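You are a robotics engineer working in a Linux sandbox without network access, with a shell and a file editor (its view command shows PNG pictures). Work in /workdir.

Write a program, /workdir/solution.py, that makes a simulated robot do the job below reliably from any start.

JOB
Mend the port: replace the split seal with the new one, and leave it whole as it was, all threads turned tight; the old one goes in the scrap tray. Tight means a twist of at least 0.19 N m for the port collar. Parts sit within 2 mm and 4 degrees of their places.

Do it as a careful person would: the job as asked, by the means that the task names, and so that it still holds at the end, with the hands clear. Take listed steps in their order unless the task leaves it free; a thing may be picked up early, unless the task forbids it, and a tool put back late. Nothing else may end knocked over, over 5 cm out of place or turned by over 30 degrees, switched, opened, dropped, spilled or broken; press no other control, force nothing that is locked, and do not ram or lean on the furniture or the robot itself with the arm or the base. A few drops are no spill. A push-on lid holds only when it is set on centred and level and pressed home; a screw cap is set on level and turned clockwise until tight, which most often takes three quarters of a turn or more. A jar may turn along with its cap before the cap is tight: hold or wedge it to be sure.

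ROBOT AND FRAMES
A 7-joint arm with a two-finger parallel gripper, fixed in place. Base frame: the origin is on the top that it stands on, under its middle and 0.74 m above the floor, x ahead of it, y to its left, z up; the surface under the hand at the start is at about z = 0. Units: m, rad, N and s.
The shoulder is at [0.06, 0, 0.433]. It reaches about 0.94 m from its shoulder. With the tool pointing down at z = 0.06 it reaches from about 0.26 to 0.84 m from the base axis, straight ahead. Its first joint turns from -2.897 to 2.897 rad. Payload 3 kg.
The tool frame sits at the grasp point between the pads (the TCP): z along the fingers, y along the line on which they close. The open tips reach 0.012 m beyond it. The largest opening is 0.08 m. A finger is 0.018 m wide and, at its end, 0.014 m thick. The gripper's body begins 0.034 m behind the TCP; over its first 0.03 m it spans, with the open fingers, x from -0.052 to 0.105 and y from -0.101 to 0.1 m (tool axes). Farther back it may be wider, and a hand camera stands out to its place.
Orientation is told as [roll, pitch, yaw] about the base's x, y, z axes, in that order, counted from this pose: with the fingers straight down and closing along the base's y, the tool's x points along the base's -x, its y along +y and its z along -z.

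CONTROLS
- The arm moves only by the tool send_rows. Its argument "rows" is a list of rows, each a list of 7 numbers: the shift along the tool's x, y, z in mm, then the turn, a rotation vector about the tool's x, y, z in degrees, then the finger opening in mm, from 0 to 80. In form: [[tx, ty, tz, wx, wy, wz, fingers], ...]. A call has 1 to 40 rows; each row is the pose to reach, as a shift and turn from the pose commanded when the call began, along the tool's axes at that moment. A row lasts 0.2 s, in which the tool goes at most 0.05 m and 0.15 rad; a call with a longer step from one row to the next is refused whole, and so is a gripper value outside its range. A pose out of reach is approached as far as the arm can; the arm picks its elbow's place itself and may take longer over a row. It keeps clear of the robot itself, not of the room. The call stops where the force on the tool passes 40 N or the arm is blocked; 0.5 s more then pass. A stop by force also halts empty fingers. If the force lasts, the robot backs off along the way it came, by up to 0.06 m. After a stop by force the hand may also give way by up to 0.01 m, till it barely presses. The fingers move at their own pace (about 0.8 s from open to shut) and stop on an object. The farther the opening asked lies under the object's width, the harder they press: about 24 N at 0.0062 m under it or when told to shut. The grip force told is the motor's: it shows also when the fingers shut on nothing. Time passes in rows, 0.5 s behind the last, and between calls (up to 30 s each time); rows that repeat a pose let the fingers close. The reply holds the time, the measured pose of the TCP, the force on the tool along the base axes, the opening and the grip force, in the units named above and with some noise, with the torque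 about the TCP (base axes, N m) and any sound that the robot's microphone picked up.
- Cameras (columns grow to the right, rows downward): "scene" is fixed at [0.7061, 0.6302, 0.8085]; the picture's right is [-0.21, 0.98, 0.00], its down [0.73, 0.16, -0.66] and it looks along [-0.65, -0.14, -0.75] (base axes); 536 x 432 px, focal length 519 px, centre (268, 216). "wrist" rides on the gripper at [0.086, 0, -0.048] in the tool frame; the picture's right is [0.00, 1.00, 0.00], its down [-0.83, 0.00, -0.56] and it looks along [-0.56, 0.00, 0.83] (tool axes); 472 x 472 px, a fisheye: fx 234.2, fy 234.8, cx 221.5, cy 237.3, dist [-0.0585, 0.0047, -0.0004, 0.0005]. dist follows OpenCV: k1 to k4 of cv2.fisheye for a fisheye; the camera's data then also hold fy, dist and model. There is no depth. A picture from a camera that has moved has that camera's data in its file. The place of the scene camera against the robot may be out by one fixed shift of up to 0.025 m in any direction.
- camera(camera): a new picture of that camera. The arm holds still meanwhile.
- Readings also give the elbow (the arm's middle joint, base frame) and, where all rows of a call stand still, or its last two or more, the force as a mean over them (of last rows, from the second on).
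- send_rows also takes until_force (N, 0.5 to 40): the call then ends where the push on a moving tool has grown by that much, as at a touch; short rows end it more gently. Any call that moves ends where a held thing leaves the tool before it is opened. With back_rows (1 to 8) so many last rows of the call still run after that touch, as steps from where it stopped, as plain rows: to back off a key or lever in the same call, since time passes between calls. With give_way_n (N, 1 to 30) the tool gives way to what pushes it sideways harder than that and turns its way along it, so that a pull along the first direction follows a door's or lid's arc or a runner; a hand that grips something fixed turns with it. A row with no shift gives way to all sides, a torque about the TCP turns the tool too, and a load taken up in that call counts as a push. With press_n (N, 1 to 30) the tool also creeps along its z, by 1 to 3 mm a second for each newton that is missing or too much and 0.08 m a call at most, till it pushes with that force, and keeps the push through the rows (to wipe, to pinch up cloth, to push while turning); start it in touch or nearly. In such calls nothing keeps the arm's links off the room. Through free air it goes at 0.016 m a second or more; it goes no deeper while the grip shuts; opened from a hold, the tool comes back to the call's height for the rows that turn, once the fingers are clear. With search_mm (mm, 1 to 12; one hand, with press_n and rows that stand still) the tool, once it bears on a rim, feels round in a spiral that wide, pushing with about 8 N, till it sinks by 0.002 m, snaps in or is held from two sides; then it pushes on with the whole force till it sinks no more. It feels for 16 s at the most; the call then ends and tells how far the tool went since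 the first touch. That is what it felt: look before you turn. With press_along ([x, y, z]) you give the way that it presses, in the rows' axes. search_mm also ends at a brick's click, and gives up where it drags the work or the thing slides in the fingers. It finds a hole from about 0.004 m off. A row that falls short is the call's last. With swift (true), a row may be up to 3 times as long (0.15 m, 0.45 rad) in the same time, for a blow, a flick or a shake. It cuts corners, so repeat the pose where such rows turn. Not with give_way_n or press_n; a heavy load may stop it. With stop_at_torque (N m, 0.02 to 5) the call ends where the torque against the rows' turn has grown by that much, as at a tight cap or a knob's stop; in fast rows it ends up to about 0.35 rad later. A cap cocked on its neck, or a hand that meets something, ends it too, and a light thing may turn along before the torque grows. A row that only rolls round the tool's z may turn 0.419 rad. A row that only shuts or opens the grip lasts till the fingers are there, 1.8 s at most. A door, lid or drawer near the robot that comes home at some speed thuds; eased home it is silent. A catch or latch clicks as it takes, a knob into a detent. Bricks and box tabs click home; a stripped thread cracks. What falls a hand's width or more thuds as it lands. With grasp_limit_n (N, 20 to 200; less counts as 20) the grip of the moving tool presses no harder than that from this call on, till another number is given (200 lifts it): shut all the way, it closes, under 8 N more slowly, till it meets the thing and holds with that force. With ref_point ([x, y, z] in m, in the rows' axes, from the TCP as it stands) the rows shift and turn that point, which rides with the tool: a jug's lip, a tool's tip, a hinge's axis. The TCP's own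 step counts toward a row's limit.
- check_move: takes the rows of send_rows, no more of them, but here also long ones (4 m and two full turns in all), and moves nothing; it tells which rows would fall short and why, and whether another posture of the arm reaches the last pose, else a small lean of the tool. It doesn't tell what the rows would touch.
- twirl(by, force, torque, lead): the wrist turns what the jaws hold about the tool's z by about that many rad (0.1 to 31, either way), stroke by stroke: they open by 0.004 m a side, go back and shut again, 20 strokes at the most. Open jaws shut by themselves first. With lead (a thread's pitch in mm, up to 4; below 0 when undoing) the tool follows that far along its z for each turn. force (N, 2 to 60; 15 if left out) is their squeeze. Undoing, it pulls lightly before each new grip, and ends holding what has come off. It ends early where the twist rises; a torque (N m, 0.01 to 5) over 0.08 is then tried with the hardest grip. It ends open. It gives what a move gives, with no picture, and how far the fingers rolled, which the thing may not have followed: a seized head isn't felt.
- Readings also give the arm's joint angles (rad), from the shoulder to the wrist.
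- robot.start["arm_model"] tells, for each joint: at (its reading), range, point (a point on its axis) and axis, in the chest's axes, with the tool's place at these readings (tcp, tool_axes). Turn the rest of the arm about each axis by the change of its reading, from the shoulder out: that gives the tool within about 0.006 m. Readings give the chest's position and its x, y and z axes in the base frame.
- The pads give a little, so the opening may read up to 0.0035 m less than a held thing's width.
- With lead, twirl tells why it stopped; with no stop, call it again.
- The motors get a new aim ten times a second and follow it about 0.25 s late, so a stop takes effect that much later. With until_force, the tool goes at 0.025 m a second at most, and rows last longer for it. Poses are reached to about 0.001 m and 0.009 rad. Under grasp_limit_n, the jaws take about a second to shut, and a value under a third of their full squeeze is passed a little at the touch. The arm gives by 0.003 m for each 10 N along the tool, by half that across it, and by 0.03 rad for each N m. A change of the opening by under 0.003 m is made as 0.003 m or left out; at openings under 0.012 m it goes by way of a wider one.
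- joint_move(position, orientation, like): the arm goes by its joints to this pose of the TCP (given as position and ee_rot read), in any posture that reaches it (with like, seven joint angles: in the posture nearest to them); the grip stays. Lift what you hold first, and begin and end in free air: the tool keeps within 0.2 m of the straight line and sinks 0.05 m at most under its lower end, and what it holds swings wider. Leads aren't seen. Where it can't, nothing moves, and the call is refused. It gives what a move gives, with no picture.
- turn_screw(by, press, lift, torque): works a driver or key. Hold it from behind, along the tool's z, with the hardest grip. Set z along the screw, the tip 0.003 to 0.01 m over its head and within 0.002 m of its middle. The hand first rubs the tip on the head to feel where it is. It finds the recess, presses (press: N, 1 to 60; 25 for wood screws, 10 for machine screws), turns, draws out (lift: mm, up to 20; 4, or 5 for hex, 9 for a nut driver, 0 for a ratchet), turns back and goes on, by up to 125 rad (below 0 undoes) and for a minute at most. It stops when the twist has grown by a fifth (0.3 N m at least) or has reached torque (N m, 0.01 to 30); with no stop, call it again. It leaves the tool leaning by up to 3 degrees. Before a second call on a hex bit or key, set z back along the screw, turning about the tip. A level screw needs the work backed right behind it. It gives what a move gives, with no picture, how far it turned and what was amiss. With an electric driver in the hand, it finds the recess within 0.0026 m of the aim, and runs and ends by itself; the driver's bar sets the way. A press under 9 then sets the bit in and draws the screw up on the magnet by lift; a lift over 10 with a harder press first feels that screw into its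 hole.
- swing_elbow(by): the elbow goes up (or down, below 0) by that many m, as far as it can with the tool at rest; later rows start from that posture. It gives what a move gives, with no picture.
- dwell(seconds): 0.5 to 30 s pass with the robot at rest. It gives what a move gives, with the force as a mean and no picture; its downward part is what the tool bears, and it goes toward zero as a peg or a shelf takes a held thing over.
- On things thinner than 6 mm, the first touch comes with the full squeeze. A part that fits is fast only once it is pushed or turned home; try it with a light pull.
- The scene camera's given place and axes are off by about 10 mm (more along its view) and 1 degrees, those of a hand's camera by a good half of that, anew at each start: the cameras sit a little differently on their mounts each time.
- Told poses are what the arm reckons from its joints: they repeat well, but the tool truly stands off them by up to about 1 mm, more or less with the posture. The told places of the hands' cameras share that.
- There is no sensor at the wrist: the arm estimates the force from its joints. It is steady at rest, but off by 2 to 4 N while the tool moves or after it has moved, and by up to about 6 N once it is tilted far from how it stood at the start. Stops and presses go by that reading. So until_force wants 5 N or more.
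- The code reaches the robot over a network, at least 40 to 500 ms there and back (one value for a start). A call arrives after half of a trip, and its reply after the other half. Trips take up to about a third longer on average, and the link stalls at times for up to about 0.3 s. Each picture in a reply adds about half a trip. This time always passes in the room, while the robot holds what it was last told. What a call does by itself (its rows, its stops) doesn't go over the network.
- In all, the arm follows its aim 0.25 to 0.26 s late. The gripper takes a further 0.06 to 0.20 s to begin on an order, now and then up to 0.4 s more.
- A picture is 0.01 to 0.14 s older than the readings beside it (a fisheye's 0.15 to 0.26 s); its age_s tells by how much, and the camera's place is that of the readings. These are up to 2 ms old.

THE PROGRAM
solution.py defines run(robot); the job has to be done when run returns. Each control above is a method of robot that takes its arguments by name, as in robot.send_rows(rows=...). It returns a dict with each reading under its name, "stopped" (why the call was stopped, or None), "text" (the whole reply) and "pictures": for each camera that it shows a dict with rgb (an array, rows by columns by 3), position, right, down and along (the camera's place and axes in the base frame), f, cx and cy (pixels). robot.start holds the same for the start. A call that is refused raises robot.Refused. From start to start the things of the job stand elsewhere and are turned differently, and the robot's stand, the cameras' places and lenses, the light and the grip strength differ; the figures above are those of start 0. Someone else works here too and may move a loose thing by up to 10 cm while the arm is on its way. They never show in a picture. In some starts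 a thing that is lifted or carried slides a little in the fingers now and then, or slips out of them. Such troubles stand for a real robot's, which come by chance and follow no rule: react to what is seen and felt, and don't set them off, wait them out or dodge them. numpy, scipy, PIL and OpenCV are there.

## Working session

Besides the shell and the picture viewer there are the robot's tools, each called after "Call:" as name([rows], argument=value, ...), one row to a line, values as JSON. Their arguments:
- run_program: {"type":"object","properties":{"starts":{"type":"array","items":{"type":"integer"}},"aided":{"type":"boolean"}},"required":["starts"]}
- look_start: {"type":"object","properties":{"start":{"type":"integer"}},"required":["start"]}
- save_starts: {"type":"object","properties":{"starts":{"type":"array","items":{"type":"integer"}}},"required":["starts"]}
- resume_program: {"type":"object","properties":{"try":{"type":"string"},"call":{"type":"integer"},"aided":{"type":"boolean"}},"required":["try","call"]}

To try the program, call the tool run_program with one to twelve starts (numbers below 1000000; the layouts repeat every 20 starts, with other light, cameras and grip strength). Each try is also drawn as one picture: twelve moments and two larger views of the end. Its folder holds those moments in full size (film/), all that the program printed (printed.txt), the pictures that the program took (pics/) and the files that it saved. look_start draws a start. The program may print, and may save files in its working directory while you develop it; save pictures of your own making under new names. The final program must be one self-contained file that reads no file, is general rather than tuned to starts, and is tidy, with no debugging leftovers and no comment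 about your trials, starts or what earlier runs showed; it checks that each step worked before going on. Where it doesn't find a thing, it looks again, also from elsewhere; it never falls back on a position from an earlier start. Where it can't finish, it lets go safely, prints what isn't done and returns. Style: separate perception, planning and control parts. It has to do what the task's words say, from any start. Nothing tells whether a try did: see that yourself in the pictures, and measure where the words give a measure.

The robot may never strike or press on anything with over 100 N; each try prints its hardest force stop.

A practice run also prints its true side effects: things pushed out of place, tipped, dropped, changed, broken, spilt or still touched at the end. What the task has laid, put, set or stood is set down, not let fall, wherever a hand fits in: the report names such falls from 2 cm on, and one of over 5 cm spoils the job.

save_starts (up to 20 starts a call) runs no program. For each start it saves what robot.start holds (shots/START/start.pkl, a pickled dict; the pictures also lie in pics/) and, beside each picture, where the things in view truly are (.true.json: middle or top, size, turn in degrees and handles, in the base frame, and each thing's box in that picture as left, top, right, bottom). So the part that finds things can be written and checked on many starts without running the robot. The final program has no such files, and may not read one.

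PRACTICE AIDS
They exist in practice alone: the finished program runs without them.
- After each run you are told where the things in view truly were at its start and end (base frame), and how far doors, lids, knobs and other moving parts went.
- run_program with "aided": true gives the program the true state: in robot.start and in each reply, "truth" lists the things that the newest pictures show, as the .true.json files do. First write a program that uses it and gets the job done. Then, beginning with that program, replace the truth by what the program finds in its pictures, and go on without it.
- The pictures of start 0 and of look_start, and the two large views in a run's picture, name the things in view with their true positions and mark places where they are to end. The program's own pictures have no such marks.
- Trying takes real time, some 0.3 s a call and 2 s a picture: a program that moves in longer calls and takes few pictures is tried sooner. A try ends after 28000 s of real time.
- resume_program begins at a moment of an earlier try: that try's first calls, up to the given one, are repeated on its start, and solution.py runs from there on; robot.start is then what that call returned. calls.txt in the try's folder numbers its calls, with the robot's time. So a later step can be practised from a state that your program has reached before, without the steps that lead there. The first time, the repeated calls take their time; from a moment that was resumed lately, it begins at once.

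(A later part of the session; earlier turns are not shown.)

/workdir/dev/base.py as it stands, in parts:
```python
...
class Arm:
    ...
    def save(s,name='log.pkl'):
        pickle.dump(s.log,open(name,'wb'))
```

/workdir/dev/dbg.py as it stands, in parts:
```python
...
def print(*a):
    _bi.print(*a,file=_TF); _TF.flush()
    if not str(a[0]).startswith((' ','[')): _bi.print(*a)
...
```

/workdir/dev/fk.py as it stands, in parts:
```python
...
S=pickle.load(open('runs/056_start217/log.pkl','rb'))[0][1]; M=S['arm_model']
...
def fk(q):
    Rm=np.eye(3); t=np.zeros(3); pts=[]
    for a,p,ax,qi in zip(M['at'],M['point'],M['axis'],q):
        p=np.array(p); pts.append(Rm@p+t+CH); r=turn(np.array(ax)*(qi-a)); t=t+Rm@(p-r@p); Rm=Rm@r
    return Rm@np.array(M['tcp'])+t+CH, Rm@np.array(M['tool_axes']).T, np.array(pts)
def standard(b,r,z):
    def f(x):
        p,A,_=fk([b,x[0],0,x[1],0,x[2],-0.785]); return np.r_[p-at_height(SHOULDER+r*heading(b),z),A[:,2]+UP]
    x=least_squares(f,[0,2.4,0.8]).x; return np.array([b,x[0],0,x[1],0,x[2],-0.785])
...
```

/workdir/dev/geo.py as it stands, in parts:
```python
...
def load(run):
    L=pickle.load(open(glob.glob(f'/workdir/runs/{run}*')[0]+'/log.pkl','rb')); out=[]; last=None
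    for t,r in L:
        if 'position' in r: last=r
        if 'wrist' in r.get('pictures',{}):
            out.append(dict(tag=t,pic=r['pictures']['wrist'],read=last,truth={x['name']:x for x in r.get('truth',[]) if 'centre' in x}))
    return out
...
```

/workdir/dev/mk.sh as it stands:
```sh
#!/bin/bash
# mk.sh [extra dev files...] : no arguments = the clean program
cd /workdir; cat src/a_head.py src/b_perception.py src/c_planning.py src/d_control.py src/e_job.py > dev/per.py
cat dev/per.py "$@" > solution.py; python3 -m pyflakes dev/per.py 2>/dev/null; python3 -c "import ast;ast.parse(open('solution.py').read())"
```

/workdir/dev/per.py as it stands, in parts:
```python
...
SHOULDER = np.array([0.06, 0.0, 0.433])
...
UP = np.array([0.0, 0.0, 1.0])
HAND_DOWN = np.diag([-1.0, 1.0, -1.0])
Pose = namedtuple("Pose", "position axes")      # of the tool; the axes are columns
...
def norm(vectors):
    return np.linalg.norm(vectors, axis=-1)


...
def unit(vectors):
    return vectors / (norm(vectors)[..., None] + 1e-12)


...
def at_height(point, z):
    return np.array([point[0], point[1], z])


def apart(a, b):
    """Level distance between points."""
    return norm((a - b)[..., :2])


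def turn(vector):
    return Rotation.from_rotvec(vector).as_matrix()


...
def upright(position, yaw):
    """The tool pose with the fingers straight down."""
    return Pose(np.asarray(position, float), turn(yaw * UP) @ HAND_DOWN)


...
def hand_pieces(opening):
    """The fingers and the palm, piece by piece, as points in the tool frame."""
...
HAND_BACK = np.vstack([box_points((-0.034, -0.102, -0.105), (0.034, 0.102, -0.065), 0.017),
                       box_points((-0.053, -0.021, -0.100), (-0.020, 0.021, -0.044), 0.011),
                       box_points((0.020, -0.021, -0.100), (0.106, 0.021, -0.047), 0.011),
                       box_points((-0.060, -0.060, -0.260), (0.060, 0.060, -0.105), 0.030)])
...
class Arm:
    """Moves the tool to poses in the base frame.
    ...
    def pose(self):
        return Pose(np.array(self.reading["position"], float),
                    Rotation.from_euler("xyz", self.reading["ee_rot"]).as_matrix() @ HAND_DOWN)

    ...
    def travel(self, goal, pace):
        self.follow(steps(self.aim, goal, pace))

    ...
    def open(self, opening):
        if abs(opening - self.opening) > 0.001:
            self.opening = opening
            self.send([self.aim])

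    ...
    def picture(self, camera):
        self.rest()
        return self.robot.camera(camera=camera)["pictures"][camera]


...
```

```bash
cd /workdir && cat src/a_head.py; diff <(cat src/a_head.py src/b_perception.py src/c_planning.py src/d_control.py src/e_job.py) runs/055_start212/solution.py; cat dev/postures.py; ls shots | wc -l
```

```text
"""Replace the split seal in the port of a dive housing.

The port is a stack of round parts on the housing's neck: seal, window,
pressure ring and the collar that is screwed over them.  The program takes the
stack apart, lays the split seal in the scrap tray, builds the stack up again
on the new seal and turns the collar tight.

Perception fits the outlines of the parts to pictures of the wrist camera,
planning picks grasps, set-down places and ways that keep the hand clear,
control drives the arm, and the job ties them together and checks each step.
Lengths are in metres and in the base frame, angles in radians.
"""
from collections import namedtuple
from contextlib import contextmanager
from copy import copy
from functools import cached_property

import cv2
import numpy as np
from scipy.optimize import least_squares
from scipy.spatial.transform import Rotation

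# =============================================================================
# The things of the job
# =============================================================================

# A part is a short tube with a hole of radius `bore` and edges rounded by `fillet`.
# `foot` is a boss under the tube, `seat` the height of its middle in the finished
# port, and `depth` how far the tips reach down its side.  Soft parts are taken by
# their wall.
Part = namedtuple("Part", "name colour radius bore height fillet foot seat depth soft")
COLLAR = Part("port collar", "dark", 0.0253, 0.0165, 0.035, 0.0, 0.0, 0.0755, 0.020, False)
RING = Part("pressure ring", "pale", 0.020, 0.016, 0.008, 0.0008, 0.0, 0.085, 0.0067, False)
WINDOW = Part("port window", "dark", 0.020, 0.0155, 0.009, 0.001, 0.003, 0.0765, 0.0075, False)
SPLIT_SEAL = Part("split seal", "brown", 0.020, 0.016, 0.008, 0.0005, 0.0, 0.068, 0.005, True)
NEW_SEAL = SPLIT_SEAL._replace(name="new seal", colour="orange", fillet=0.0013)
NECK = Part("bare neck", "pale", 0.0207, 0.0158, 0.012, 0.0, 0.0, 0.058, 0.0, False)

BOARD_HALF, BOARD_TOP = (0.285, 0.125), 0.008
HOUSING_HALF, HOUSING_TOP = (0.048, 0.035), 0.052
NEST_HALF, NEST_TOP = (0.056, 0.043), 0.015
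TRAY_HALF, TRAY_FLOOR, TRAY_RIM = 0.045, 0.012, 0.030
LEAFLET_LEAN = 0.34
THREAD_PITCH, THREAD_LENGTH = 0.0015, 0.0045

SHOULDER = np.array([0.06, 0.0, 0.433])
WIDEST = 0.08                               # opening of the fingers
TIP = 0.0123                                # the tips reach this far beyond the TCP
CAMERA = np.array([0.086, 0.0, -0.048])     # the wrist camera in the tool frame

# =============================================================================
# Geometry
# =============================================================================

UP = np.array([0.0, 0.0, 1.0])
HAND_DOWN = np.diag([-1.0, 1.0, -1.0])

Pose = namedtuple("Pose", "position axes")      # of the tool; the axes are columns
Spot = namedtuple("Spot", "centre axis")        # of a part


def norm(vectors):
    return np.linalg.norm(vectors, axis=-1)


def dot(a, b):
    return (a * b).sum(-1)


def unit(vectors):
    return vectors / (norm(vectors)[..., None] + 1e-12)


def wrap(angle):
    return (angle + np.pi) % (2 * np.pi) - np.pi


def heading(yaw):
    return np.stack([np.cos(yaw), np.sin(yaw), np.zeros_like(yaw)], -1)


def at_height(point, z):
    return np.array([point[0], point[1], z])


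def apart(a, b):
    """Level distance between points."""
    return norm((a - b)[..., :2])


def turn(vector):
    return Rotation.from_rotvec(vector).as_matrix()


def swing(a, b):
    """The shortest rotation vector that takes direction a to direction b."""
    normal = np.cross(a, b)
    return unit(normal) * np.arctan2(norm(normal), a @ b)


def tilt(axis):
    return np.arccos(np.clip(axis[2], -1.0, 1.0))


def upright(position, yaw):
    """The tool pose with the fingers straight down."""
    return Pose(np.asarray(position, float), turn(yaw * UP) @ HAND_DOWN)


def yaw_and_lean(pose):
    """Split an orientation into a turn about the vertical and a lean after it."""
    lean = swing(-UP, pose.axes[:, 2])
    level = turn(-lean) @ pose.axes @ HAND_DOWN
    return np.arctan2(level[1, 0], level[0, 0]), lean


def leans(pose):
    return bool(tilt(-pose.axes[:, 2]) > 0.05)


def righted(pose):
    return upright(pose.position, yaw_and_lean(pose)[0]) if leans(pose) else pose


def shifted(pose, shift):
    return Pose(pose.position + shift, pose.axes)


def at_level(pose, z):
    return Pose(at_height(pose.position, z), pose.axes)


def backed(pose, distance):
    return shifted(pose, -distance * pose.axes[:, 2])


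def grid(middle, reach, step):
    """A level square of points round `middle`, rows along y and columns along x."""
    ticks = np.arange(-reach, reach + step / 2, step)
    x, y = np.meshgrid(ticks, ticks)
    return middle + np.stack([x, y, np.zeros_like(x)], -1)


def box_points(low, high, step):
    """Points over the faces of a box."""
    ticks = [np.linspace(a, b, int(np.ceil((b - a) / step)) + 1) for a, b in zip(low, high)]
    points = np.stack(np.meshgrid(*ticks), -1).reshape(-1, 3)
    return points[((points == low) | (points == high)).any(1)]


def hand_pieces(opening):
    """The fingers and the palm, piece by piece, as points in the tool frame."""
    side = opening / 2
    finger = [box_points((-0.009, side, -0.008), (0.009, side + 0.014, TIP), 0.005),
              box_points((-0.010, side + 0.003, -0.034), (0.010, side + 0.026, -0.010), 0.008)]
    palm = [box_points((-0.019, y, -0.065), (0.019, y + 0.034, -0.034), 0.012)
            for y in np.linspace(-0.102, 0.068, 6)]
    return finger + [piece * (1, -1, 1) for piece in finger] + palm


# The rest of the hand: the palm's back, the boxes on either side of it and the wrist.
HAND_BACK = np.vstack([box_points((-0.034, -0.102, -0.105), (0.034, 0.102, -0.065), 0.017),
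                       box_points((-0.053, -0.021, -0.100), (-0.020, 0.021, -0.044), 0.011),
                       box_points((0.020, -0.021, -0.100), (0.106, 0.021, -0.047), 0.011),
                       box_points((-0.060, -0.060, -0.260), (0.060, 0.060, -0.105), 0.030)])


545,546d544
< PLUMB_REACH, PLUMB_HEIGHT = 0.487, 0.31     # of the TCP, with the upper arm standing straight up
< PLUMB_ELBOW, PLUMB_WRIST = 2.414, 0.728     # and the angles of those two joints then
1116,1130c1114,1120
<     def untwist(self):
<         """Bring an elbow that lies far out to the side round to the top, and the wrist to the middle of its range.
< 
<         The way leads through the posture with the upper arm straight up, where its twist leaves the tool at rest.
<         """
<         twist, angle = self.reading["joint angles"][2], float(bearing(self.aim.position))
<         if abs(twist) < 1.0:
<             return
<         goal = upright(at_height(SHOULDER + PLUMB_REACH * heading(angle), PLUMB_HEIGHT), angle + WRIST_MIDDLE)
<         for left in (twist, 0.0):
<             if self.call(self.robot.joint_move, position=goal.position.tolist(),
<                          orientation=[0.0, 0.0, wrap(angle + WRIST_MIDDLE)],
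<                          like=[angle - left, 0.0, left, PLUMB_ELBOW, 0.0, PLUMB_WRIST, -WRIST_MIDDLE]):
<                 raise Setback("the arm was stopped while its elbow came round")
<             self.aim = goal
---
>     def centre_wrist(self):
>         """Turn the hand on the spot to the middle of its last joint's range, whichever way it is wound."""
>         angle = np.mean(self.robot.start["arm_model"]["range"][-1]) - self.reading["joint angles"][-1]
>         turns = np.linspace(0.0, np.degrees(angle), int(abs(angle) / 0.14) + 2)[1:]
>         self.call(self.robot.send_rows, rows=[[0, 0, 0, 0, 0, by, 1000 * self.opening] for by in turns.tolist()])
>         if not self.reading["stopped"]:
>             self.aim = Pose(self.aim.position, self.aim.axes @ turn(angle * UP))
1313c1303
<         arm.untwist()
---
>         arm.centre_wrist()
import pickle,glob,numpy as np,sys
np.set_printoptions(precision=2,suppress=True,linewidth=200,sign=' ',floatmode='fixed')
R=[]
for f in glob.glob('shots/*/start.pkl'):
    s=pickle.load(open(f,'rb')); q=np.array(s['joint angles']); p=np.array(s['position']); b=np.arctan2(p[1],p[0]-0.06)
    side=(np.array(s['elbow'])-(0.06,0,0.433))@(-np.sin(b),np.cos(b),0)
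    R.append((abs(q[2]),int(f.split('/')[1]),q,p,b,side,np.array(s['ee_rot'])))
R.sort(key=lambda r:-r[0]); print(len(R),np.percentile([r[0] for r in R],[50,75,90,95]))
for r in R[:int(sys.argv[1])]: print(r[1],r[1]%20,'q',r[2],'p',r[3],'b %.2f side %.2f'%(r[4],r[5]),'rot',r[6])
P=np.array([r[3] for r in R]); print(P.min(0),P.max(0),np.percentile(np.hypot(P[:,0]-.06,P[:,1]),[0,5,50,95,100]),np.percentile([r[4] for r in R],[0,5,50,95,100]))
140
```

```bash
cd /workdir && python3 dev/postures.py 16; python3 - <<'E'
import pickle,numpy as np
from PIL import Image
ims=[]
for s in (2020,2378,2237,2311):
    d=pickle.load(open(f'shots/{s}/start.pkl','rb'))
    ims.append(d['pictures']['scene']['rgb'])
    print(s,d['pictures']['scene']['position'])
print(d['arm_model']['range'])
Image.fromarray(np.vstack([np.hstack(ims[:2]),np.hstack(ims[2:])])).save('/tmp/four.png')
E
```

```text
140 [ 0.03  0.07  0.61  1.15]
2311 11 q [ 0.37  1.15  1.89  2.50 -1.07  1.42 -3.39] p [-0.15  0.36  0.36] b 2.11 side -0.29 rot [-0.00  0.00  0.00]
2198 18 q [ 0.50  1.05  1.82  2.33 -1.03  1.38 -3.44] p [-0.18  0.40  0.37] b 2.10 side -0.27 rot [ 0.00  0.00  0.00]
2400 0 q [ 0.48  1.05  1.79  2.40 -1.06  1.33 -3.40] p [-0.18  0.38  0.35] b 2.12 side -0.27 rot [ 0.00 -0.00  0.00]
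2378 18 q [ 0.37  1.05  1.71  2.60 -1.17  1.20 -3.35] p [-0.15  0.34  0.28] b 2.12 side -0.28 rot [ 0.00 -0.00  0.00]
2020 0 q [ 0.29 -0.89  1.68  2.08  0.99  1.18  1.50] p [-0.24  0.47  0.31] b 2.14 side 0.22 rot [ 0.00  0.00  0.00]
2297 17 q [ 0.63  0.94  1.50  2.33 -1.11  1.11 -3.46] p [-0.18  0.43  0.27] b 2.09 side -0.25 rot [ 0.00  0.00 -0.00]
2237 17 q [ 0.83 -0.87  1.29  2.76  1.03  1.02  1.25] p [-0.08  0.33  0.28] b 1.99 side 0.24 rot [ 0.00 -0.00  0.00]
2318 18 q [ 0.92 -0.89  1.14  2.74  0.91  1.10  1.33] p [-0.09  0.32  0.32] b 2.01 side 0.23 rot [ 0.00 -0.01  0.01]
2158 18 q [ 1.00 -0.24  0.89  2.62  0.29  0.70  1.65] p [-0.06  0.41  0.30] b 1.86 side 0.06 rot [ 0.00  0.00  0.00]
2460 0 q [ 0.95 -0.19  0.85  2.39  0.18  0.89  1.68] p [-0.06  0.46  0.37] b 1.82 side 0.04 rot [ 0.00  0.00  0.00]
1001 1 q [ 0.44 -0.20 -0.84  2.61 -0.23  0.68 -0.21] p [ 0.46 -0.16  0.30] b -0.38 side -0.05 rot [ 0.00  0.00  0.00]
2030 10 q [ 0.93 -0.31  0.82  2.52  0.30  0.86  1.52] p [-0.02  0.43  0.35] b 1.75 side 0.07 rot [ 0.00  0.00  0.00]
2478 18 q [ 1.06 -0.35  0.79  2.71  0.38  0.72  1.52] p [-0.03  0.38  0.30] b 1.80 side 0.08 rot [ 0.00 -0.00  0.00]
2440 0 q [ 1.20 -0.34  0.64  2.53  0.26  0.90  1.65] p [-0.06  0.41  0.37] b 1.85 side 0.07 rot [ 0.00  0.00  0.00]
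15 15 q [ 0.25 -0.24 -0.61  2.59 -0.20  0.76 -0.20] p [ 0.46 -0.14  0.33] b -0.34 side -0.04 rot [ 0.00 -0.00  0.00]
2138 18 q [ 1.08 -0.10  0.60  2.61  0.10  0.62  1.60] p [ 0.02  0.43  0.28] b 1.67 side 0.02 rot [ 0.00  0.00  0.00]
[-0.24 -0.53  0.26] [ 0.54  0.55  0.37] [ 0.36  0.38  0.45  0.54  0.57] [-2.06 -1.49  0.95  2.02  2.14]
2020 [0.4692 0.4922 0.967 ]
2378 [0.4599 0.3705 0.8876]
2237 [0.3879 0.4419 0.956 ]
2311 [0.3776 0.4265 0.9541]
[[-2.86234, 2.86234], [-1.72788, 1.72788], [-2.86234, 2.86234], [0.10472, 3.03687], [-2.86234, 2.86234], [-0.57596, 3.12414], [-3.64774, 2.07694]]
```

View /tmp/four.png

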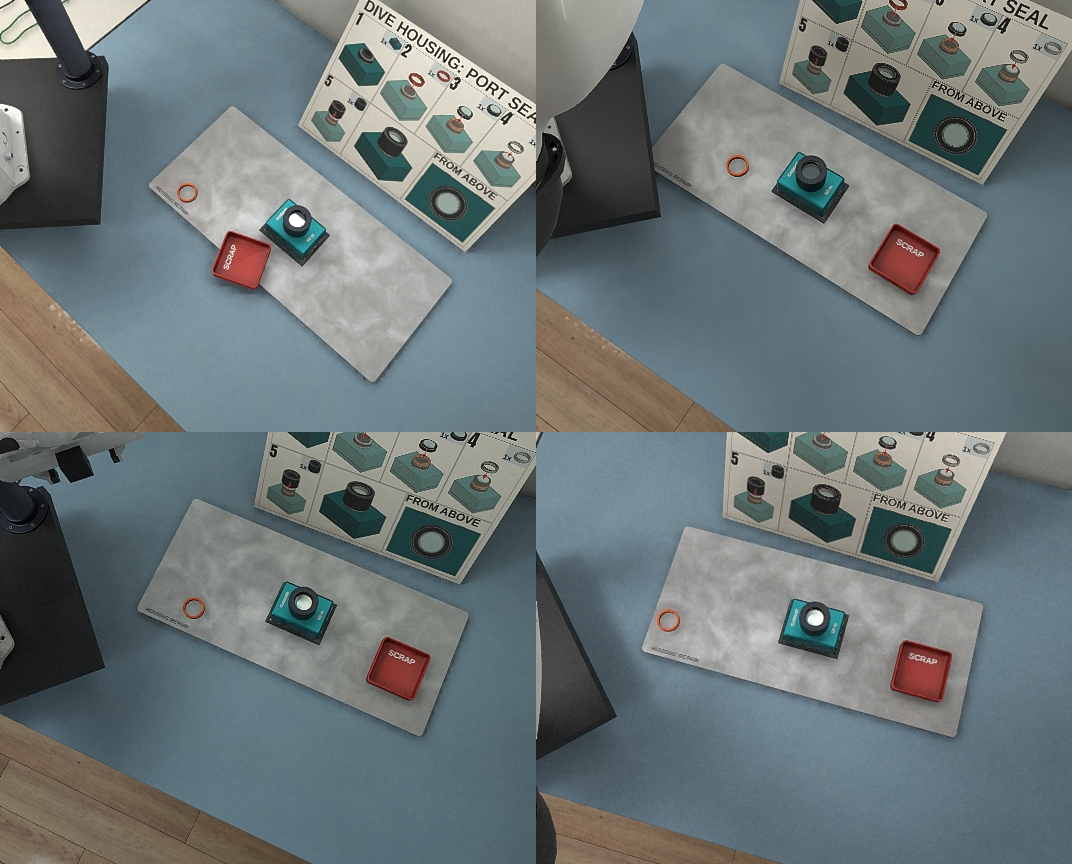

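```bash
cd /workdir && python3 - <<'E'
import pickle,numpy as np
np.set_printoptions(precision=3,suppress=True)
def ray(s,u,v):
    c=pickle.load(open(f'shots/{s}/start.pkl','rb'))['pictures']['scene']
    d=np.array(c['along'])+np.array(c['right'])*(u-c['cx'])/c['f']+np.array(c['down'])*(v-c['cy'])/c['f']
    return np.array(c['position']),d
for s,u,v in ((2020,80,72),(2237,22,507-432)):
    p,d=ray(s,u,v)
    for z in (0.1,0.11): print(s,p+d*(z-p[2])/d[2])
E
ls runs/055_start217 runs/055_start217/film; ls runs | tail -12
```

```text
2020 [-0.161  0.166  0.1  ]
2020 [-0.154  0.17   0.11 ]
2237 [-0.178  0.184  0.1  ]
2237 [-0.171  0.187  0.11 ]
runs/055_start217:
calls.txt
film
film.png
pics
printed.txt
solution.py

runs/055_start217/film:
00_0s.png
01_22s.png
02_35s.png
03_53s.png
04_66s.png
05_83s.png
06_97s.png
07_115s.png
08_134s.png
09_163s.png
10_189s.png
11_224s.png
061_start217
061_start2237
061_start2311
061_start2318
061_start2378
061_start70
062_start217
062_start2311
062_start2318
063_start217
063_start2311
063_start2318
```

View /workdir/runs/055_start217/film.png

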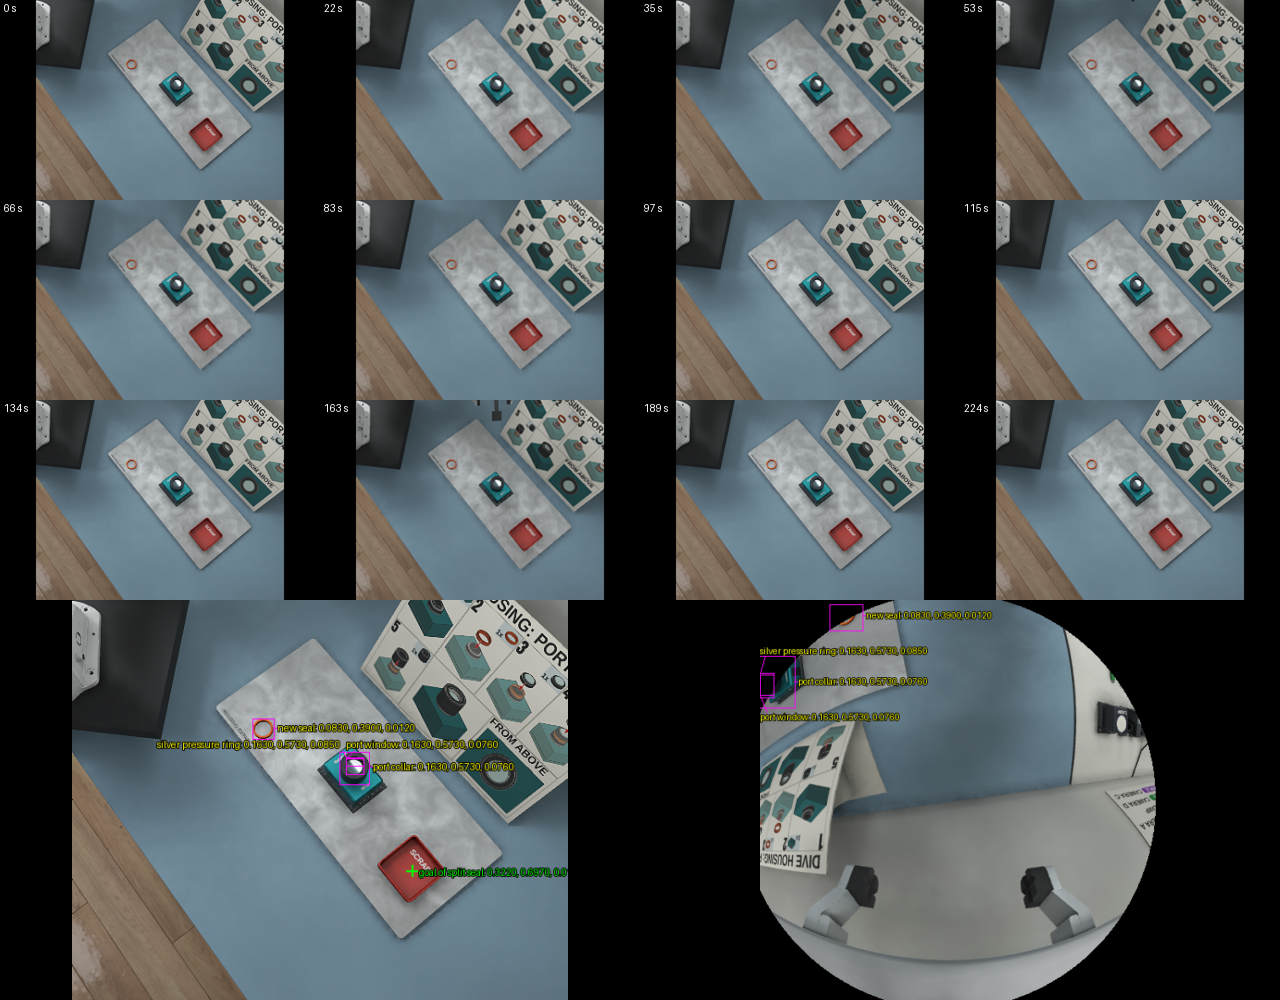

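```bash
cd /workdir && cat > dev/post2.py <<'E'


def run(robot):
    arm=Arm(robot)
    post=np.array([-0.165,0.175,0.0])
    for here in (np.array([0.25,0.42,0.33]),np.array([0.42,0.2,0.33])):
        d=unit(at_height(post-here,0.0)); yaw=np.arctan2(d[1],d[0])
        for lean in (0.0,0.5,0.9):
            axes=turn(lean*np.cross(-UP,d))@turn(yaw*UP)@HAND_DOWN
            try:
                arm.travel(Pose(here,axes),0.03)
            except Setback as e: print(e)
            arm.picture('wrist'); print(arm.pose.position, arm.reading['joint angles'])
        arm.travel(upright(here,yaw),0.03)
E
dev/mk.sh dev/post2.py
```

```text
(no output)
```

Call:
run_program(starts=[0])

```text
start 0: the program ran to its end; ended at 36 s after 21 calls; force stops 0; side effects: none; picture: runs/064_start0/film.png
truly, at the start (base frame, m): new seal middle [0.069, 0.367, 0.012], turned -167.0 degrees; port window middle [0.163, 0.573, 0.076], turned 45.0 degrees; silver pressure ring middle [0.163, 0.573, 0.085], turned 45.0 degrees; port collar middle [0.163, 0.573, 0.076], turned 45.0 degrees; scrap tray top [0.214, 0.469, 0.012], turned 157.0 degrees; scrap tray middle [0.214, 0.469, 0.019], turned 157.0 degrees; teal dive housing middle [0.163, 0.573, 0.039], turned 45.0 degrees; housing repair board middle [0.159, 0.576, 0.008], turned 45.0 degrees
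truly, at the end (base frame, m): new seal middle [0.069, 0.367, 0.012], turned -167.0 degrees; port window middle [0.163, 0.573, 0.076], turned 45.0 degrees; silver pressure ring middle [0.163, 0.573, 0.085], turned 45.0 degrees; port collar middle [0.163, 0.573, 0.076], turned 45.0 degrees; scrap tray top [0.214, 0.469, 0.012], turned 157.0 degrees
[0.2503 0.4199 0.3301] [1.269, -0.112, -0.126, 2.484, -0.017, 0.77, -2.515]
[0.2499 0.4196 0.3305] [1.335, 0.122, -0.291, 2.157, 0.283, 1.319, -2.766]
[0.2499 0.42   0.3301] [1.227, 0.38, -0.272, 1.873, 0.417, 1.766, -2.85]
[0.4203 0.2001 0.33  ] [1.007, -0.286, -0.513, 2.632, -0.204, 0.775, -2.525]
[0.4205 0.2006 0.3302] [1.054, 0.009, -0.625, 2.297, 0.188, 1.311, -2.852]
[0.4202 0.2    0.3302] [0.986, 0.325, -0.654, 2.019, 0.372, 1.766, -3.026]
```

```bash
cd /workdir && ls runs/064_start0/pics | head -20; python3 - <<'E'
import glob,numpy as np
from PIL import Image
fs=sorted(glob.glob('runs/064_start0/pics/*wrist.png')); print(fs)
ims=[np.array(Image.open(f).convert('RGB'))[::-1,::-1] for f in fs[-6:]]
Image.fromarray(np.vstack([np.hstack(ims[:3]),np.hstack(ims[3:])])).save('/tmp/six.png')
E
```

```text
000_scene.json
000_scene.png
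000_wrist.json
000_wrist.png
005_wrist.json
005_wrist.png
009_wrist.json
009_wrist.png
012_wrist.json
012_wrist.png
018_wrist.json
018_wrist.png
022_wrist.json
022_wrist.png
025_wrist.json
025_wrist.png
['runs/064_start0/pics/000_wrist.png', 'runs/064_start0/pics/005_wrist.png', 'runs/064_start0/pics/009_wrist.png', 'runs/064_start0/pics/012_wrist.png', 'runs/064_start0/pics/018_wrist.png', 'runs/064_start0/pics/022_wrist.png', 'runs/064_start0/pics/025_wrist.png']
```

View /tmp/six.png

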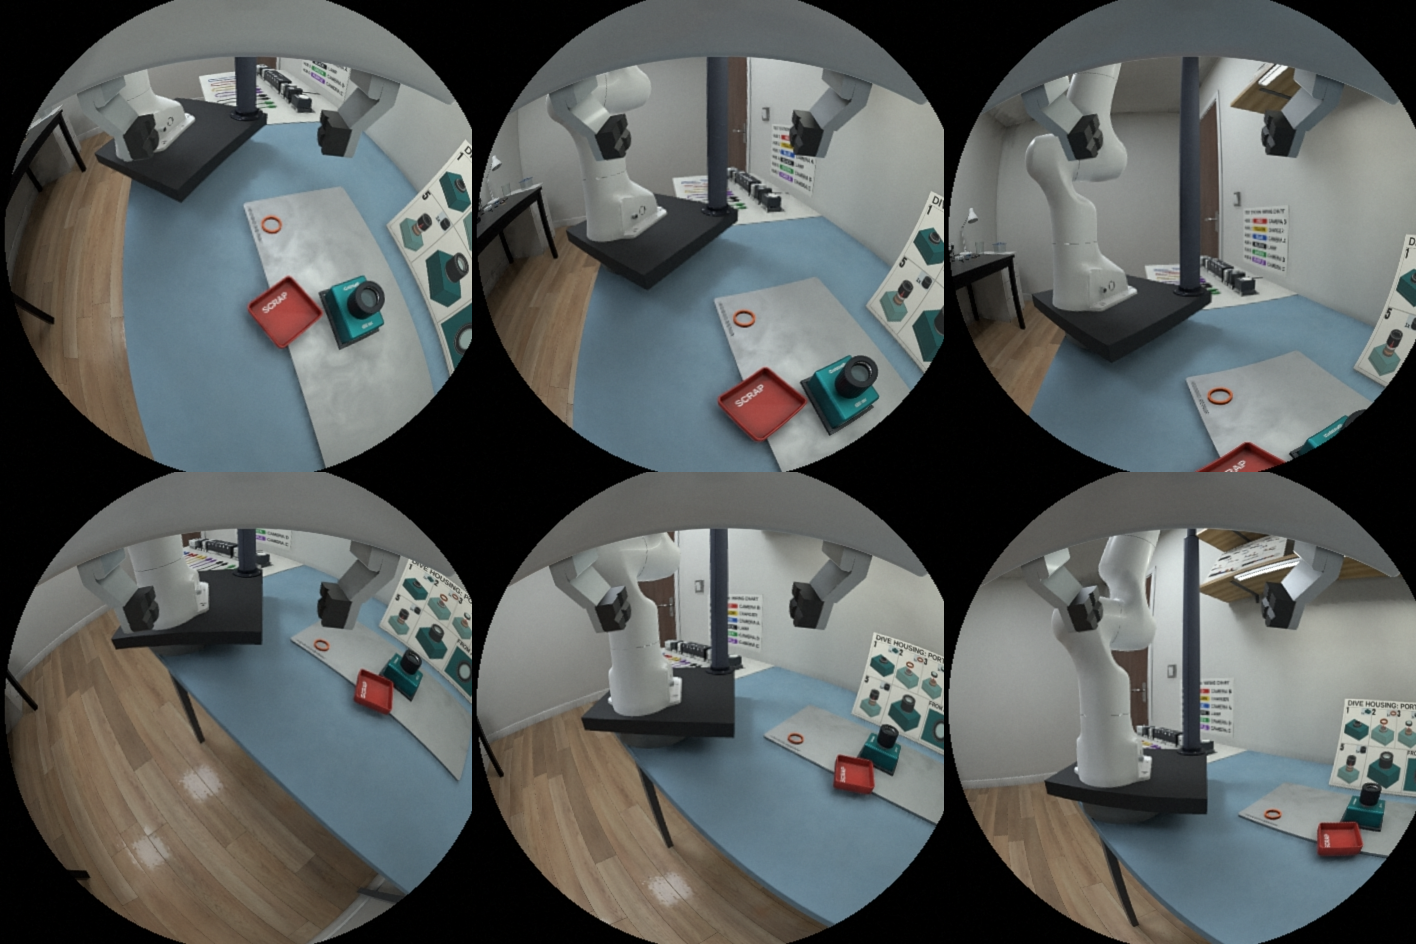

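```bash
cd /workdir && cat > dev/fk4.py <<'E'
import sys,json,glob; sys.path.insert(0,'dev')
from fk import *
POST=np.array([-0.168,0.178,0.0])
HAND=np.vstack(hand_pieces(0.08)+[HAND_BACK[:-1]])[::5]
def seg(a,b,n=8): return a+np.linspace(0,1,n)[:,None]*(b-a)
def body(q):
    p,A,P=fk(q); fl=p-0.207*A[:,2]
    # joint points: project
    return p,A,P,fl
S0=fk(np.array([0,0,0,2.4,0,0.8,-0.785]))
if __name__=='__main__':
    print(S0[2],S0[0])
    for s in (2311,2198,2400,2378,2297,2020,2237,2318):
        d=pickle.load(open(f'shots/{s}/start.pkl','rb')); q=np.array(d['joint angles'])
        t=json.load(open(glob.glob(f'shots/{s}/pics/*scene*.true.json')[0]))
        b=[x for x in (t if isinstance(t,list) else t['things']) if 'board' in x['name']][0]
        print(s,q,fk(q)[0],'elbow',np.array(d['elbow']),{k:b[k] for k in b if k not in('name','box')})
E
python3 dev/fk4.py
```

```text
[[ 0.06 -0.    0.43]
 [ 0.06 -0.    0.43]
 [ 0.06 -0.    0.75]
 [ 0.14 -0.    0.75]
 [ 0.46 -0.    0.52]
 [ 0.46 -0.    0.52]
 [ 0.54 -0.    0.41]] [ 0.54 -0.    0.31]Traceback (most recent call last):
  File "/workdir/dev/fk4.py", line 16, in <module>
    b=[x for x in (t if isinstance(t,list) else t['things']) if 'board' in x['name']][0]
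      ~~~~~~~~~~~~~~~~~~~~~~~~~~~~~~~~~~~~~~~~~~~~~~~~~~~~~~~~~~~~~~~~~~~~~~~~~~~~~~~^^^
IndexError: list index out of range
```

```bash
cd /workdir && ls shots/2311 shots/2311/pics; python3 -c "
import json,glob
t=json.load(open(glob.glob('shots/2311/pics/*scene*.true.json')[0])); print(str(t)[:1500])"
```

```text
shots/2311:
pics
start.pkl

shots/2311/pics:
000_scene.json
000_scene.png
000_scene.true.json
000_wrist.json
000_wrist.png
000_wrist.true.json
{'time_s': 0.0, 'things': [{'name': 'new seal', 'centre': [0.022, 0.354, 0.012], 'size': [0.04, 0.04, 0.008], 'yaw': 18.0, 'tilt': 0, 'foot_top_z': [0.008, 0.016], 'box': [121, 177, 144, 200]}, {'name': 'port window', 'centre': [0.163, 0.573, 0.076], 'size': [0.04, 0.04, 0.014], 'yaw': 45.0, 'tilt': 0, 'foot_top_z': [0.069, 0.083], 'box': [269, 177, 288, 194]}, {'name': 'silver pressure ring', 'centre': [0.163, 0.573, 0.085], 'size': [0.04, 0.04, 0.008], 'yaw': 45.0, 'tilt': 0, 'foot_top_z': [0.081, 0.089], 'box': [269, 175, 289, 186]}, {'name': 'port collar', 'centre': [0.163, 0.573, 0.076], 'size': [0.051, 0.051, 0.035], 'yaw': 45.0, 'tilt': 0, 'foot_top_z': [0.058, 0.093], 'box': [263, 169, 295, 204]}, {'name': 'scrap tray', 'top': [0.322, 0.697, 0.012], 'size': [0.084, 0.084], 'yaw': 45.0}]}
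```

```bash
cd /workdir && cat > dev/fk4.py <<'E'
import sys,json,glob; sys.path.insert(0,'dev')
from fk import *
POST=np.array([-0.168,0.178,0.0])
HAND=np.vstack(hand_pieces(0.08)+[HAND_BACK]); HAND=HAND[HAND[:,2]>-0.11][::9]
W=np.array([-0.707,0.707,0])
def seg(a,b,n=7): return a+np.linspace(0,1,n)[:,None]*(b-a)
def segd(P,a,b):
    s=np.clip((P-a)@(b-a)/((b-a)@(b-a)),0,1); return norm(P-a-s[:,None]*(b-a))
def measure(q):
    p,A,P=fk(q)
    upper=np.vstack([seg(P[1],P[2]),P[3:4]]); fore=seg(P[3],P[4]); wrist=np.vstack([seg(P[4],P[6],3),seg(p-0.24*A[:,2],p-0.1*A[:,2],3)]); hand=p+HAND@A.T
    pts=np.vstack([upper,fore,wrist,hand]); rad=np.r_[[0.075]*len(upper),[0.075]*len(fore),[0.06]*len(wrist),[0.0]*len(hand)]
    post=(apart(pts,POST)-rad-0.025).min()
    k=len(upper)+len(fore)
    me=min((segd(pts[k:],at_height(SHOULDER,0.0),SHOULDER)-rad[k:]-0.1).min(),(segd(pts[k:],P[1],P[2])-rad[k:]-0.08).min())
    w=pts@W+rad; hi=pts[:,2]+rad>0.66
    return p,post,me,w.max(),(w[hi].max() if hi.any() else -1),(pts[:,2]-rad).min(),(pts[:,2]+rad).max(),apart(pts,SHOULDER).max()
def leg(a,b,n=15):
    m=[measure(a+(b-a)*s) for s in np.linspace(0,1,n)]; T=np.array([x[0] for x in m]); V=np.array([x[1:] for x in m])
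    return dict(post=V[1:,0].min(),me=V[:,1].min(),wall=V[:,2].max(),wallhi=V[:,3].max(),low=V[:,4].min(),top=V[:,5].max(),far=V[:,6].max(),dev=segd(T,T[0],T[-1]+1e-6).max(),sink=min(T[0,2],T[-1,2])-T[:,2].min())
def show(d): return ' '.join('%s %.2f'%kv for kv in d.items())
Q={s:np.array(pickle.load(open(f'shots/{s}/start.pkl','rb'))['joint angles']) for s in (2311,2198,2400,2378,2297,2237,2318,2020)}
Q[217]=np.array(S['joint angles'])
if __name__=='__main__':
    for s,q in Q.items():
        print(s,q,'start',np.array(measure(q)[1:]))
        for b,r,z in ((1.6,0.42,0.36),(1.2,0.42,0.36)):
            print('   ',b,r,show(leg(q,standard(b,r,z))))
E
python3 dev/fk4.py
```

```text
2311 [ 0.37  1.15  1.89  2.5  -1.07  1.42 -3.39] start [0.05 0.22 0.45 0.42 0.35 0.66 0.51]
    1.6 0.42 post 0.02 me 0.17 wall 0.46 wallhi 0.42 low 0.14 top 0.83 far 0.51 dev 0.22 sink 0.19
    1.2 0.42 post 0.03 me 0.17 wall 0.45 wallhi 0.42 low 0.14 top 0.83 far 0.51 dev 0.20 sink 0.19
2198 [ 0.5   1.05  1.82  2.33 -1.03  1.38 -3.44] start [0.1  0.27 0.5  0.47 0.36 0.68 0.57]
    1.6 0.42 post 0.07 me 0.20 wall 0.50 wallhi 0.47 low 0.16 top 0.83 far 0.57 dev 0.20 sink 0.17
    1.2 0.42 post 0.08 me 0.20 wall 0.50 wallhi 0.47 low 0.16 top 0.83 far 0.57 dev 0.19 sink 0.17
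2400 [ 0.48  1.05  1.79  2.4  -1.06  1.33 -3.4 ] start [0.08 0.25 0.48 0.15 0.33 0.68 0.55]
    1.6 0.42 post 0.05 me 0.19 wall 0.48 wallhi 0.32 low 0.15 top 0.83 far 0.55 dev 0.19 sink 0.17
    1.2 0.42 post 0.06 me 0.19 wall 0.48 wallhi 0.19 low 0.15 top 0.83 far 0.55 dev 0.18 sink 0.17
2378 [ 0.37  1.05  1.71  2.6  -1.17  1.2  -3.35] start [0.04 0.19 0.44 0.   0.27 0.68 0.5 ]
    1.6 0.42 post 0.01 me 0.17 wall 0.44 wallhi 0.32 low 0.13 top 0.83 far 0.51 dev 0.18 sink 0.13
    1.2 0.42 post 0.02 me 0.17 wall 0.44 wallhi 0.19 low 0.13 top 0.83 far 0.51 dev 0.18 sink 0.13
2297 [ 0.63  0.94  1.5   2.33 -1.11  1.11 -3.46] start [0.12 0.27 0.52 0.13 0.26 0.7  0.59]
    1.6 0.42 post 0.10 me 0.20 wall 0.52 wallhi 0.32 low 0.15 top 0.83 far 0.59 dev 0.15 sink 0.10
    1.2 0.42 post 0.11 me 0.20 wall 0.52 wallhi 0.20 low 0.15 top 0.83 far 0.59 dev 0.14 sink 0.10
2237 [ 0.83 -0.87  1.29  2.76  1.03  1.02  1.25] start [-0.05  0.14  0.37  0.18  0.27  0.73  0.46]
    1.6 0.42 post -0.04 me 0.14 wall 0.41 wallhi 0.35 low 0.27 top 0.83 far 0.51 dev 0.08 sink 0.00
    1.2 0.42 post -0.04 me 0.14 wall 0.39 wallhi 0.32 low 0.27 top 0.83 far 0.51 dev 0.08 sink 0.00
2318 [ 0.92 -0.89  1.14  2.74  0.91  1.1   1.33] start [-0.05  0.15  0.38  0.2   0.31  0.73  0.46]
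    1.6 0.42 post -0.04 me 0.15 wall 0.40 wallhi 0.35 low 0.31 top 0.83 far 0.51 dev 0.06 sink 0.00
    1.2 0.42 post -0.03 me 0.15 wall 0.39 wallhi 0.33 low 0.31 top 0.83 far 0.51 dev 0.07 sink 0.00
2020 [ 0.29 -0.89  1.68  2.08  0.99  1.18  1.5 ] start [-0.04  0.32  0.59  0.32  0.3   0.71  0.66]
    1.6 0.42 post -0.07 me 0.20 wall 0.59 wallhi 0.55 low 0.30 top 0.83 far 0.66 dev 0.16 sink 0.00
    1.2 0.42 post -0.09 me 0.20 wall 0.59 wallhi 0.54 low 0.30 top 0.83 far 0.66 dev 0.17 sink 0.00
217 [ 0.21 -0.94  1.64  1.94  0.99  1.3   1.51] start [-0.04  0.33  0.62  0.39  0.34  0.7   0.69]
    1.6 0.42 post -0.08 me 0.20 wall 0.62 wallhi 0.57 low 0.34 top 0.83 far 0.69 dev 0.18 sink 0.00
    1.2 0.42 post -0.10 me 0.20 wall 0.62 wallhi 0.56 low 0.34 top 0.83 far 0.69 dev 0.19 sink 0.00
```

```bash
cd /workdir && cat > /tmp/g.py <<'E'
import sys; sys.path.insert(0,'dev')
from fk4 import *
for s,q in Q.items():
    p,A,P=fk(q); e,w=P[3],P[4]; d=unit(at_height(w-e,0)); 
    print(s,'elbow',e,'wrist',w,'tcp',p,'post left of forearm by %.3f, along %.2f'%(np.cross(d,POST-e)[2],d@(POST-e)))
E
python3 /tmp/g.py; tail -5 runs/063_start217/printed.txt; tail -5 runs/063_start2318/printed.txt; tail -5 runs/063_start2311/printed.txt
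```

```text
2311 elbow [0.29 0.17 0.58] wrist [-0.07  0.34  0.57] tcp [-0.15  0.36  0.36] post left of forearm by 0.187, along 0.42
2198 elbow [0.25 0.2  0.61] wrist [-0.09  0.38  0.58] tcp [-0.18  0.4   0.37] post left of forearm by 0.212, along 0.37
2400 elbow [0.26 0.19 0.6 ] wrist [-0.09  0.36  0.55] tcp [-0.18  0.39  0.35] post left of forearm by 0.199, along 0.38
2378 elbow [0.28 0.17 0.6 ] wrist [-0.07  0.33  0.49] tcp [-0.15  0.34  0.28] post left of forearm by 0.176, along 0.41
2297 elbow [0.22 0.22 0.62] wrist [-0.1   0.4   0.48] tcp [-0.18  0.43  0.27] post left of forearm by 0.227, along 0.32
2237 elbow [-0.15 -0.11  0.65] wrist [-0.11  0.24  0.49] tcp [-0.08  0.32  0.28] post left of forearm by 0.049, along 0.29
2318 elbow [-0.13 -0.13  0.66] wrist [-0.11  0.24  0.53] tcp [-0.09  0.32  0.32] post left of forearm by 0.053, along 0.31
2020 elbow [-0.2   0.01  0.63] wrist [-0.25  0.38  0.52] tcp [-0.24  0.47  0.32] post left of forearm by -0.055, along 0.16
217 elbow [-0.21  0.03  0.62] wrist [-0.26  0.41  0.56] tcp [-0.25  0.5   0.35] post left of forearm by -0.059, along 0.14
[ 0.2  -0.95  1.68  1.96  1.01  1.27  1.5 ]
['0.01', 'no', 'no', 'no', 'no', 'no', 'no', 'no', 'no', 'no'] [ 0.23 -0.86  1.67  2.    0.92  1.22  1.27]
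['no', 'no', 'no', 'no', 'no', 'no', 'no', 'no', 'no', 'no'] [ 0.23 -0.86  1.67  2.    0.92  1.22  1.27]
[ 0.93 -0.9   1.12  2.73  0.89  1.11  1.33]
['0.00', 'no', 'no', 'no', 'no', 'no', 'no', 'no', 'no', 'no'] [ 0.93 -0.8   1.11  2.7   0.8   1.08  1.12]
['no', 'no', 'no', 'no', 'no', 'no', 'no', 'no', 'no', 'no'] [ 0.93 -0.8   1.11  2.7   0.8   1.08  1.12]
[ 0.38  1.15  1.82  2.52 -1.13  1.36 -3.37]
['0.01', '0.01', '0.01', '0.02', '0.02', '0.03', '0.04', '0.03', '0.05', 'no'] [ 0.35  0.15  1.77  2.37 -0.15  0.85 -1.01]
['no', 'no', 'no', 'no', 'no', 'no', 'no', 'no', 'no', 'no'] [ 0.35  0.15  1.77  2.37 -0.15  0.85 -1.01]
```

```bash
cd /workdir && cat > /tmp/g.py <<'E'
import json,numpy as np,cv2
np.set_printoptions(precision=3,suppress=True)
def ray(n,u,v):
    c=json.load(open(f'runs/064_start0/pics/{n}_wrist.json'))
    u,v=471-u,471-v
    K=np.array([[c['f'],0,c['cx']],[0,c['fy'],c['cy']],[0,0,1]])
    x,y=cv2.fisheye.undistortPoints(np.array([[[u,v]]],float),K,np.array(c['dist']))[0,0]
    d=np.array(c['along'])+x*np.array(c['right'])+y*np.array(c['down'])
    return np.array(c['position']),d/np.linalg.norm(d)
def meet(a,b):
    (p,d),(q,e)=a,b
    s,t=np.linalg.solve(np.column_stack([d[:2],-e[:2]]),(q-p)[:2]); return p+s*d,q+t*e
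for va,vb in ((285,745),(200,680),(130,600),(62,540)):
    ua={285:1187,200:1188,130:1189,62:1190}[va]-944; ub={745:1191,680:1190,600:1190,540:1190}[vb]-944
    print(meet(ray('012',ua,va),ray('025',ub,vb-472)))
print(meet(ray('012',1180-944,130),ray('025',1190-944,128))[0],meet(ray('012',1198-944,130),ray('025',1190-944,128))[0])
E
python3 /tmp/g.py; grep -o "self\|body[^\"]*" runs/056_start217/calls.txt | sort | uniq -c | head; python3 - <<'E'
from PIL import Image
im=Image.open('/workdir/shots/2020/pics/000_wrist.png'); im2=Image.open('/workdir/shots/2237/pics/000_wrist.png'); im3=Image.open('/workdir/shots/2311/pics/000_wrist.png')
o=Image.new('RGB',(472*3,472)); [o.paste(i,(472*k,0)) for k,i in enumerate((im,im2,im3))]; o.save('/tmp/three.png')
E
```

```text
(array([-0.149,  0.169,  0.124]), array([-0.149,  0.169,  0.127]))
(array([-0.161,  0.165,  0.334]), array([-0.161,  0.165,  0.315]))
(array([-0.167,  0.164,  0.521]), array([-0.167,  0.164,  0.563]))
(array([-0.173,  0.162,  0.77 ]), array([-0.173,  0.162,  0.814]))
[-0.121  0.167  0.505] [-0.221  0.161  0.54 ]
```

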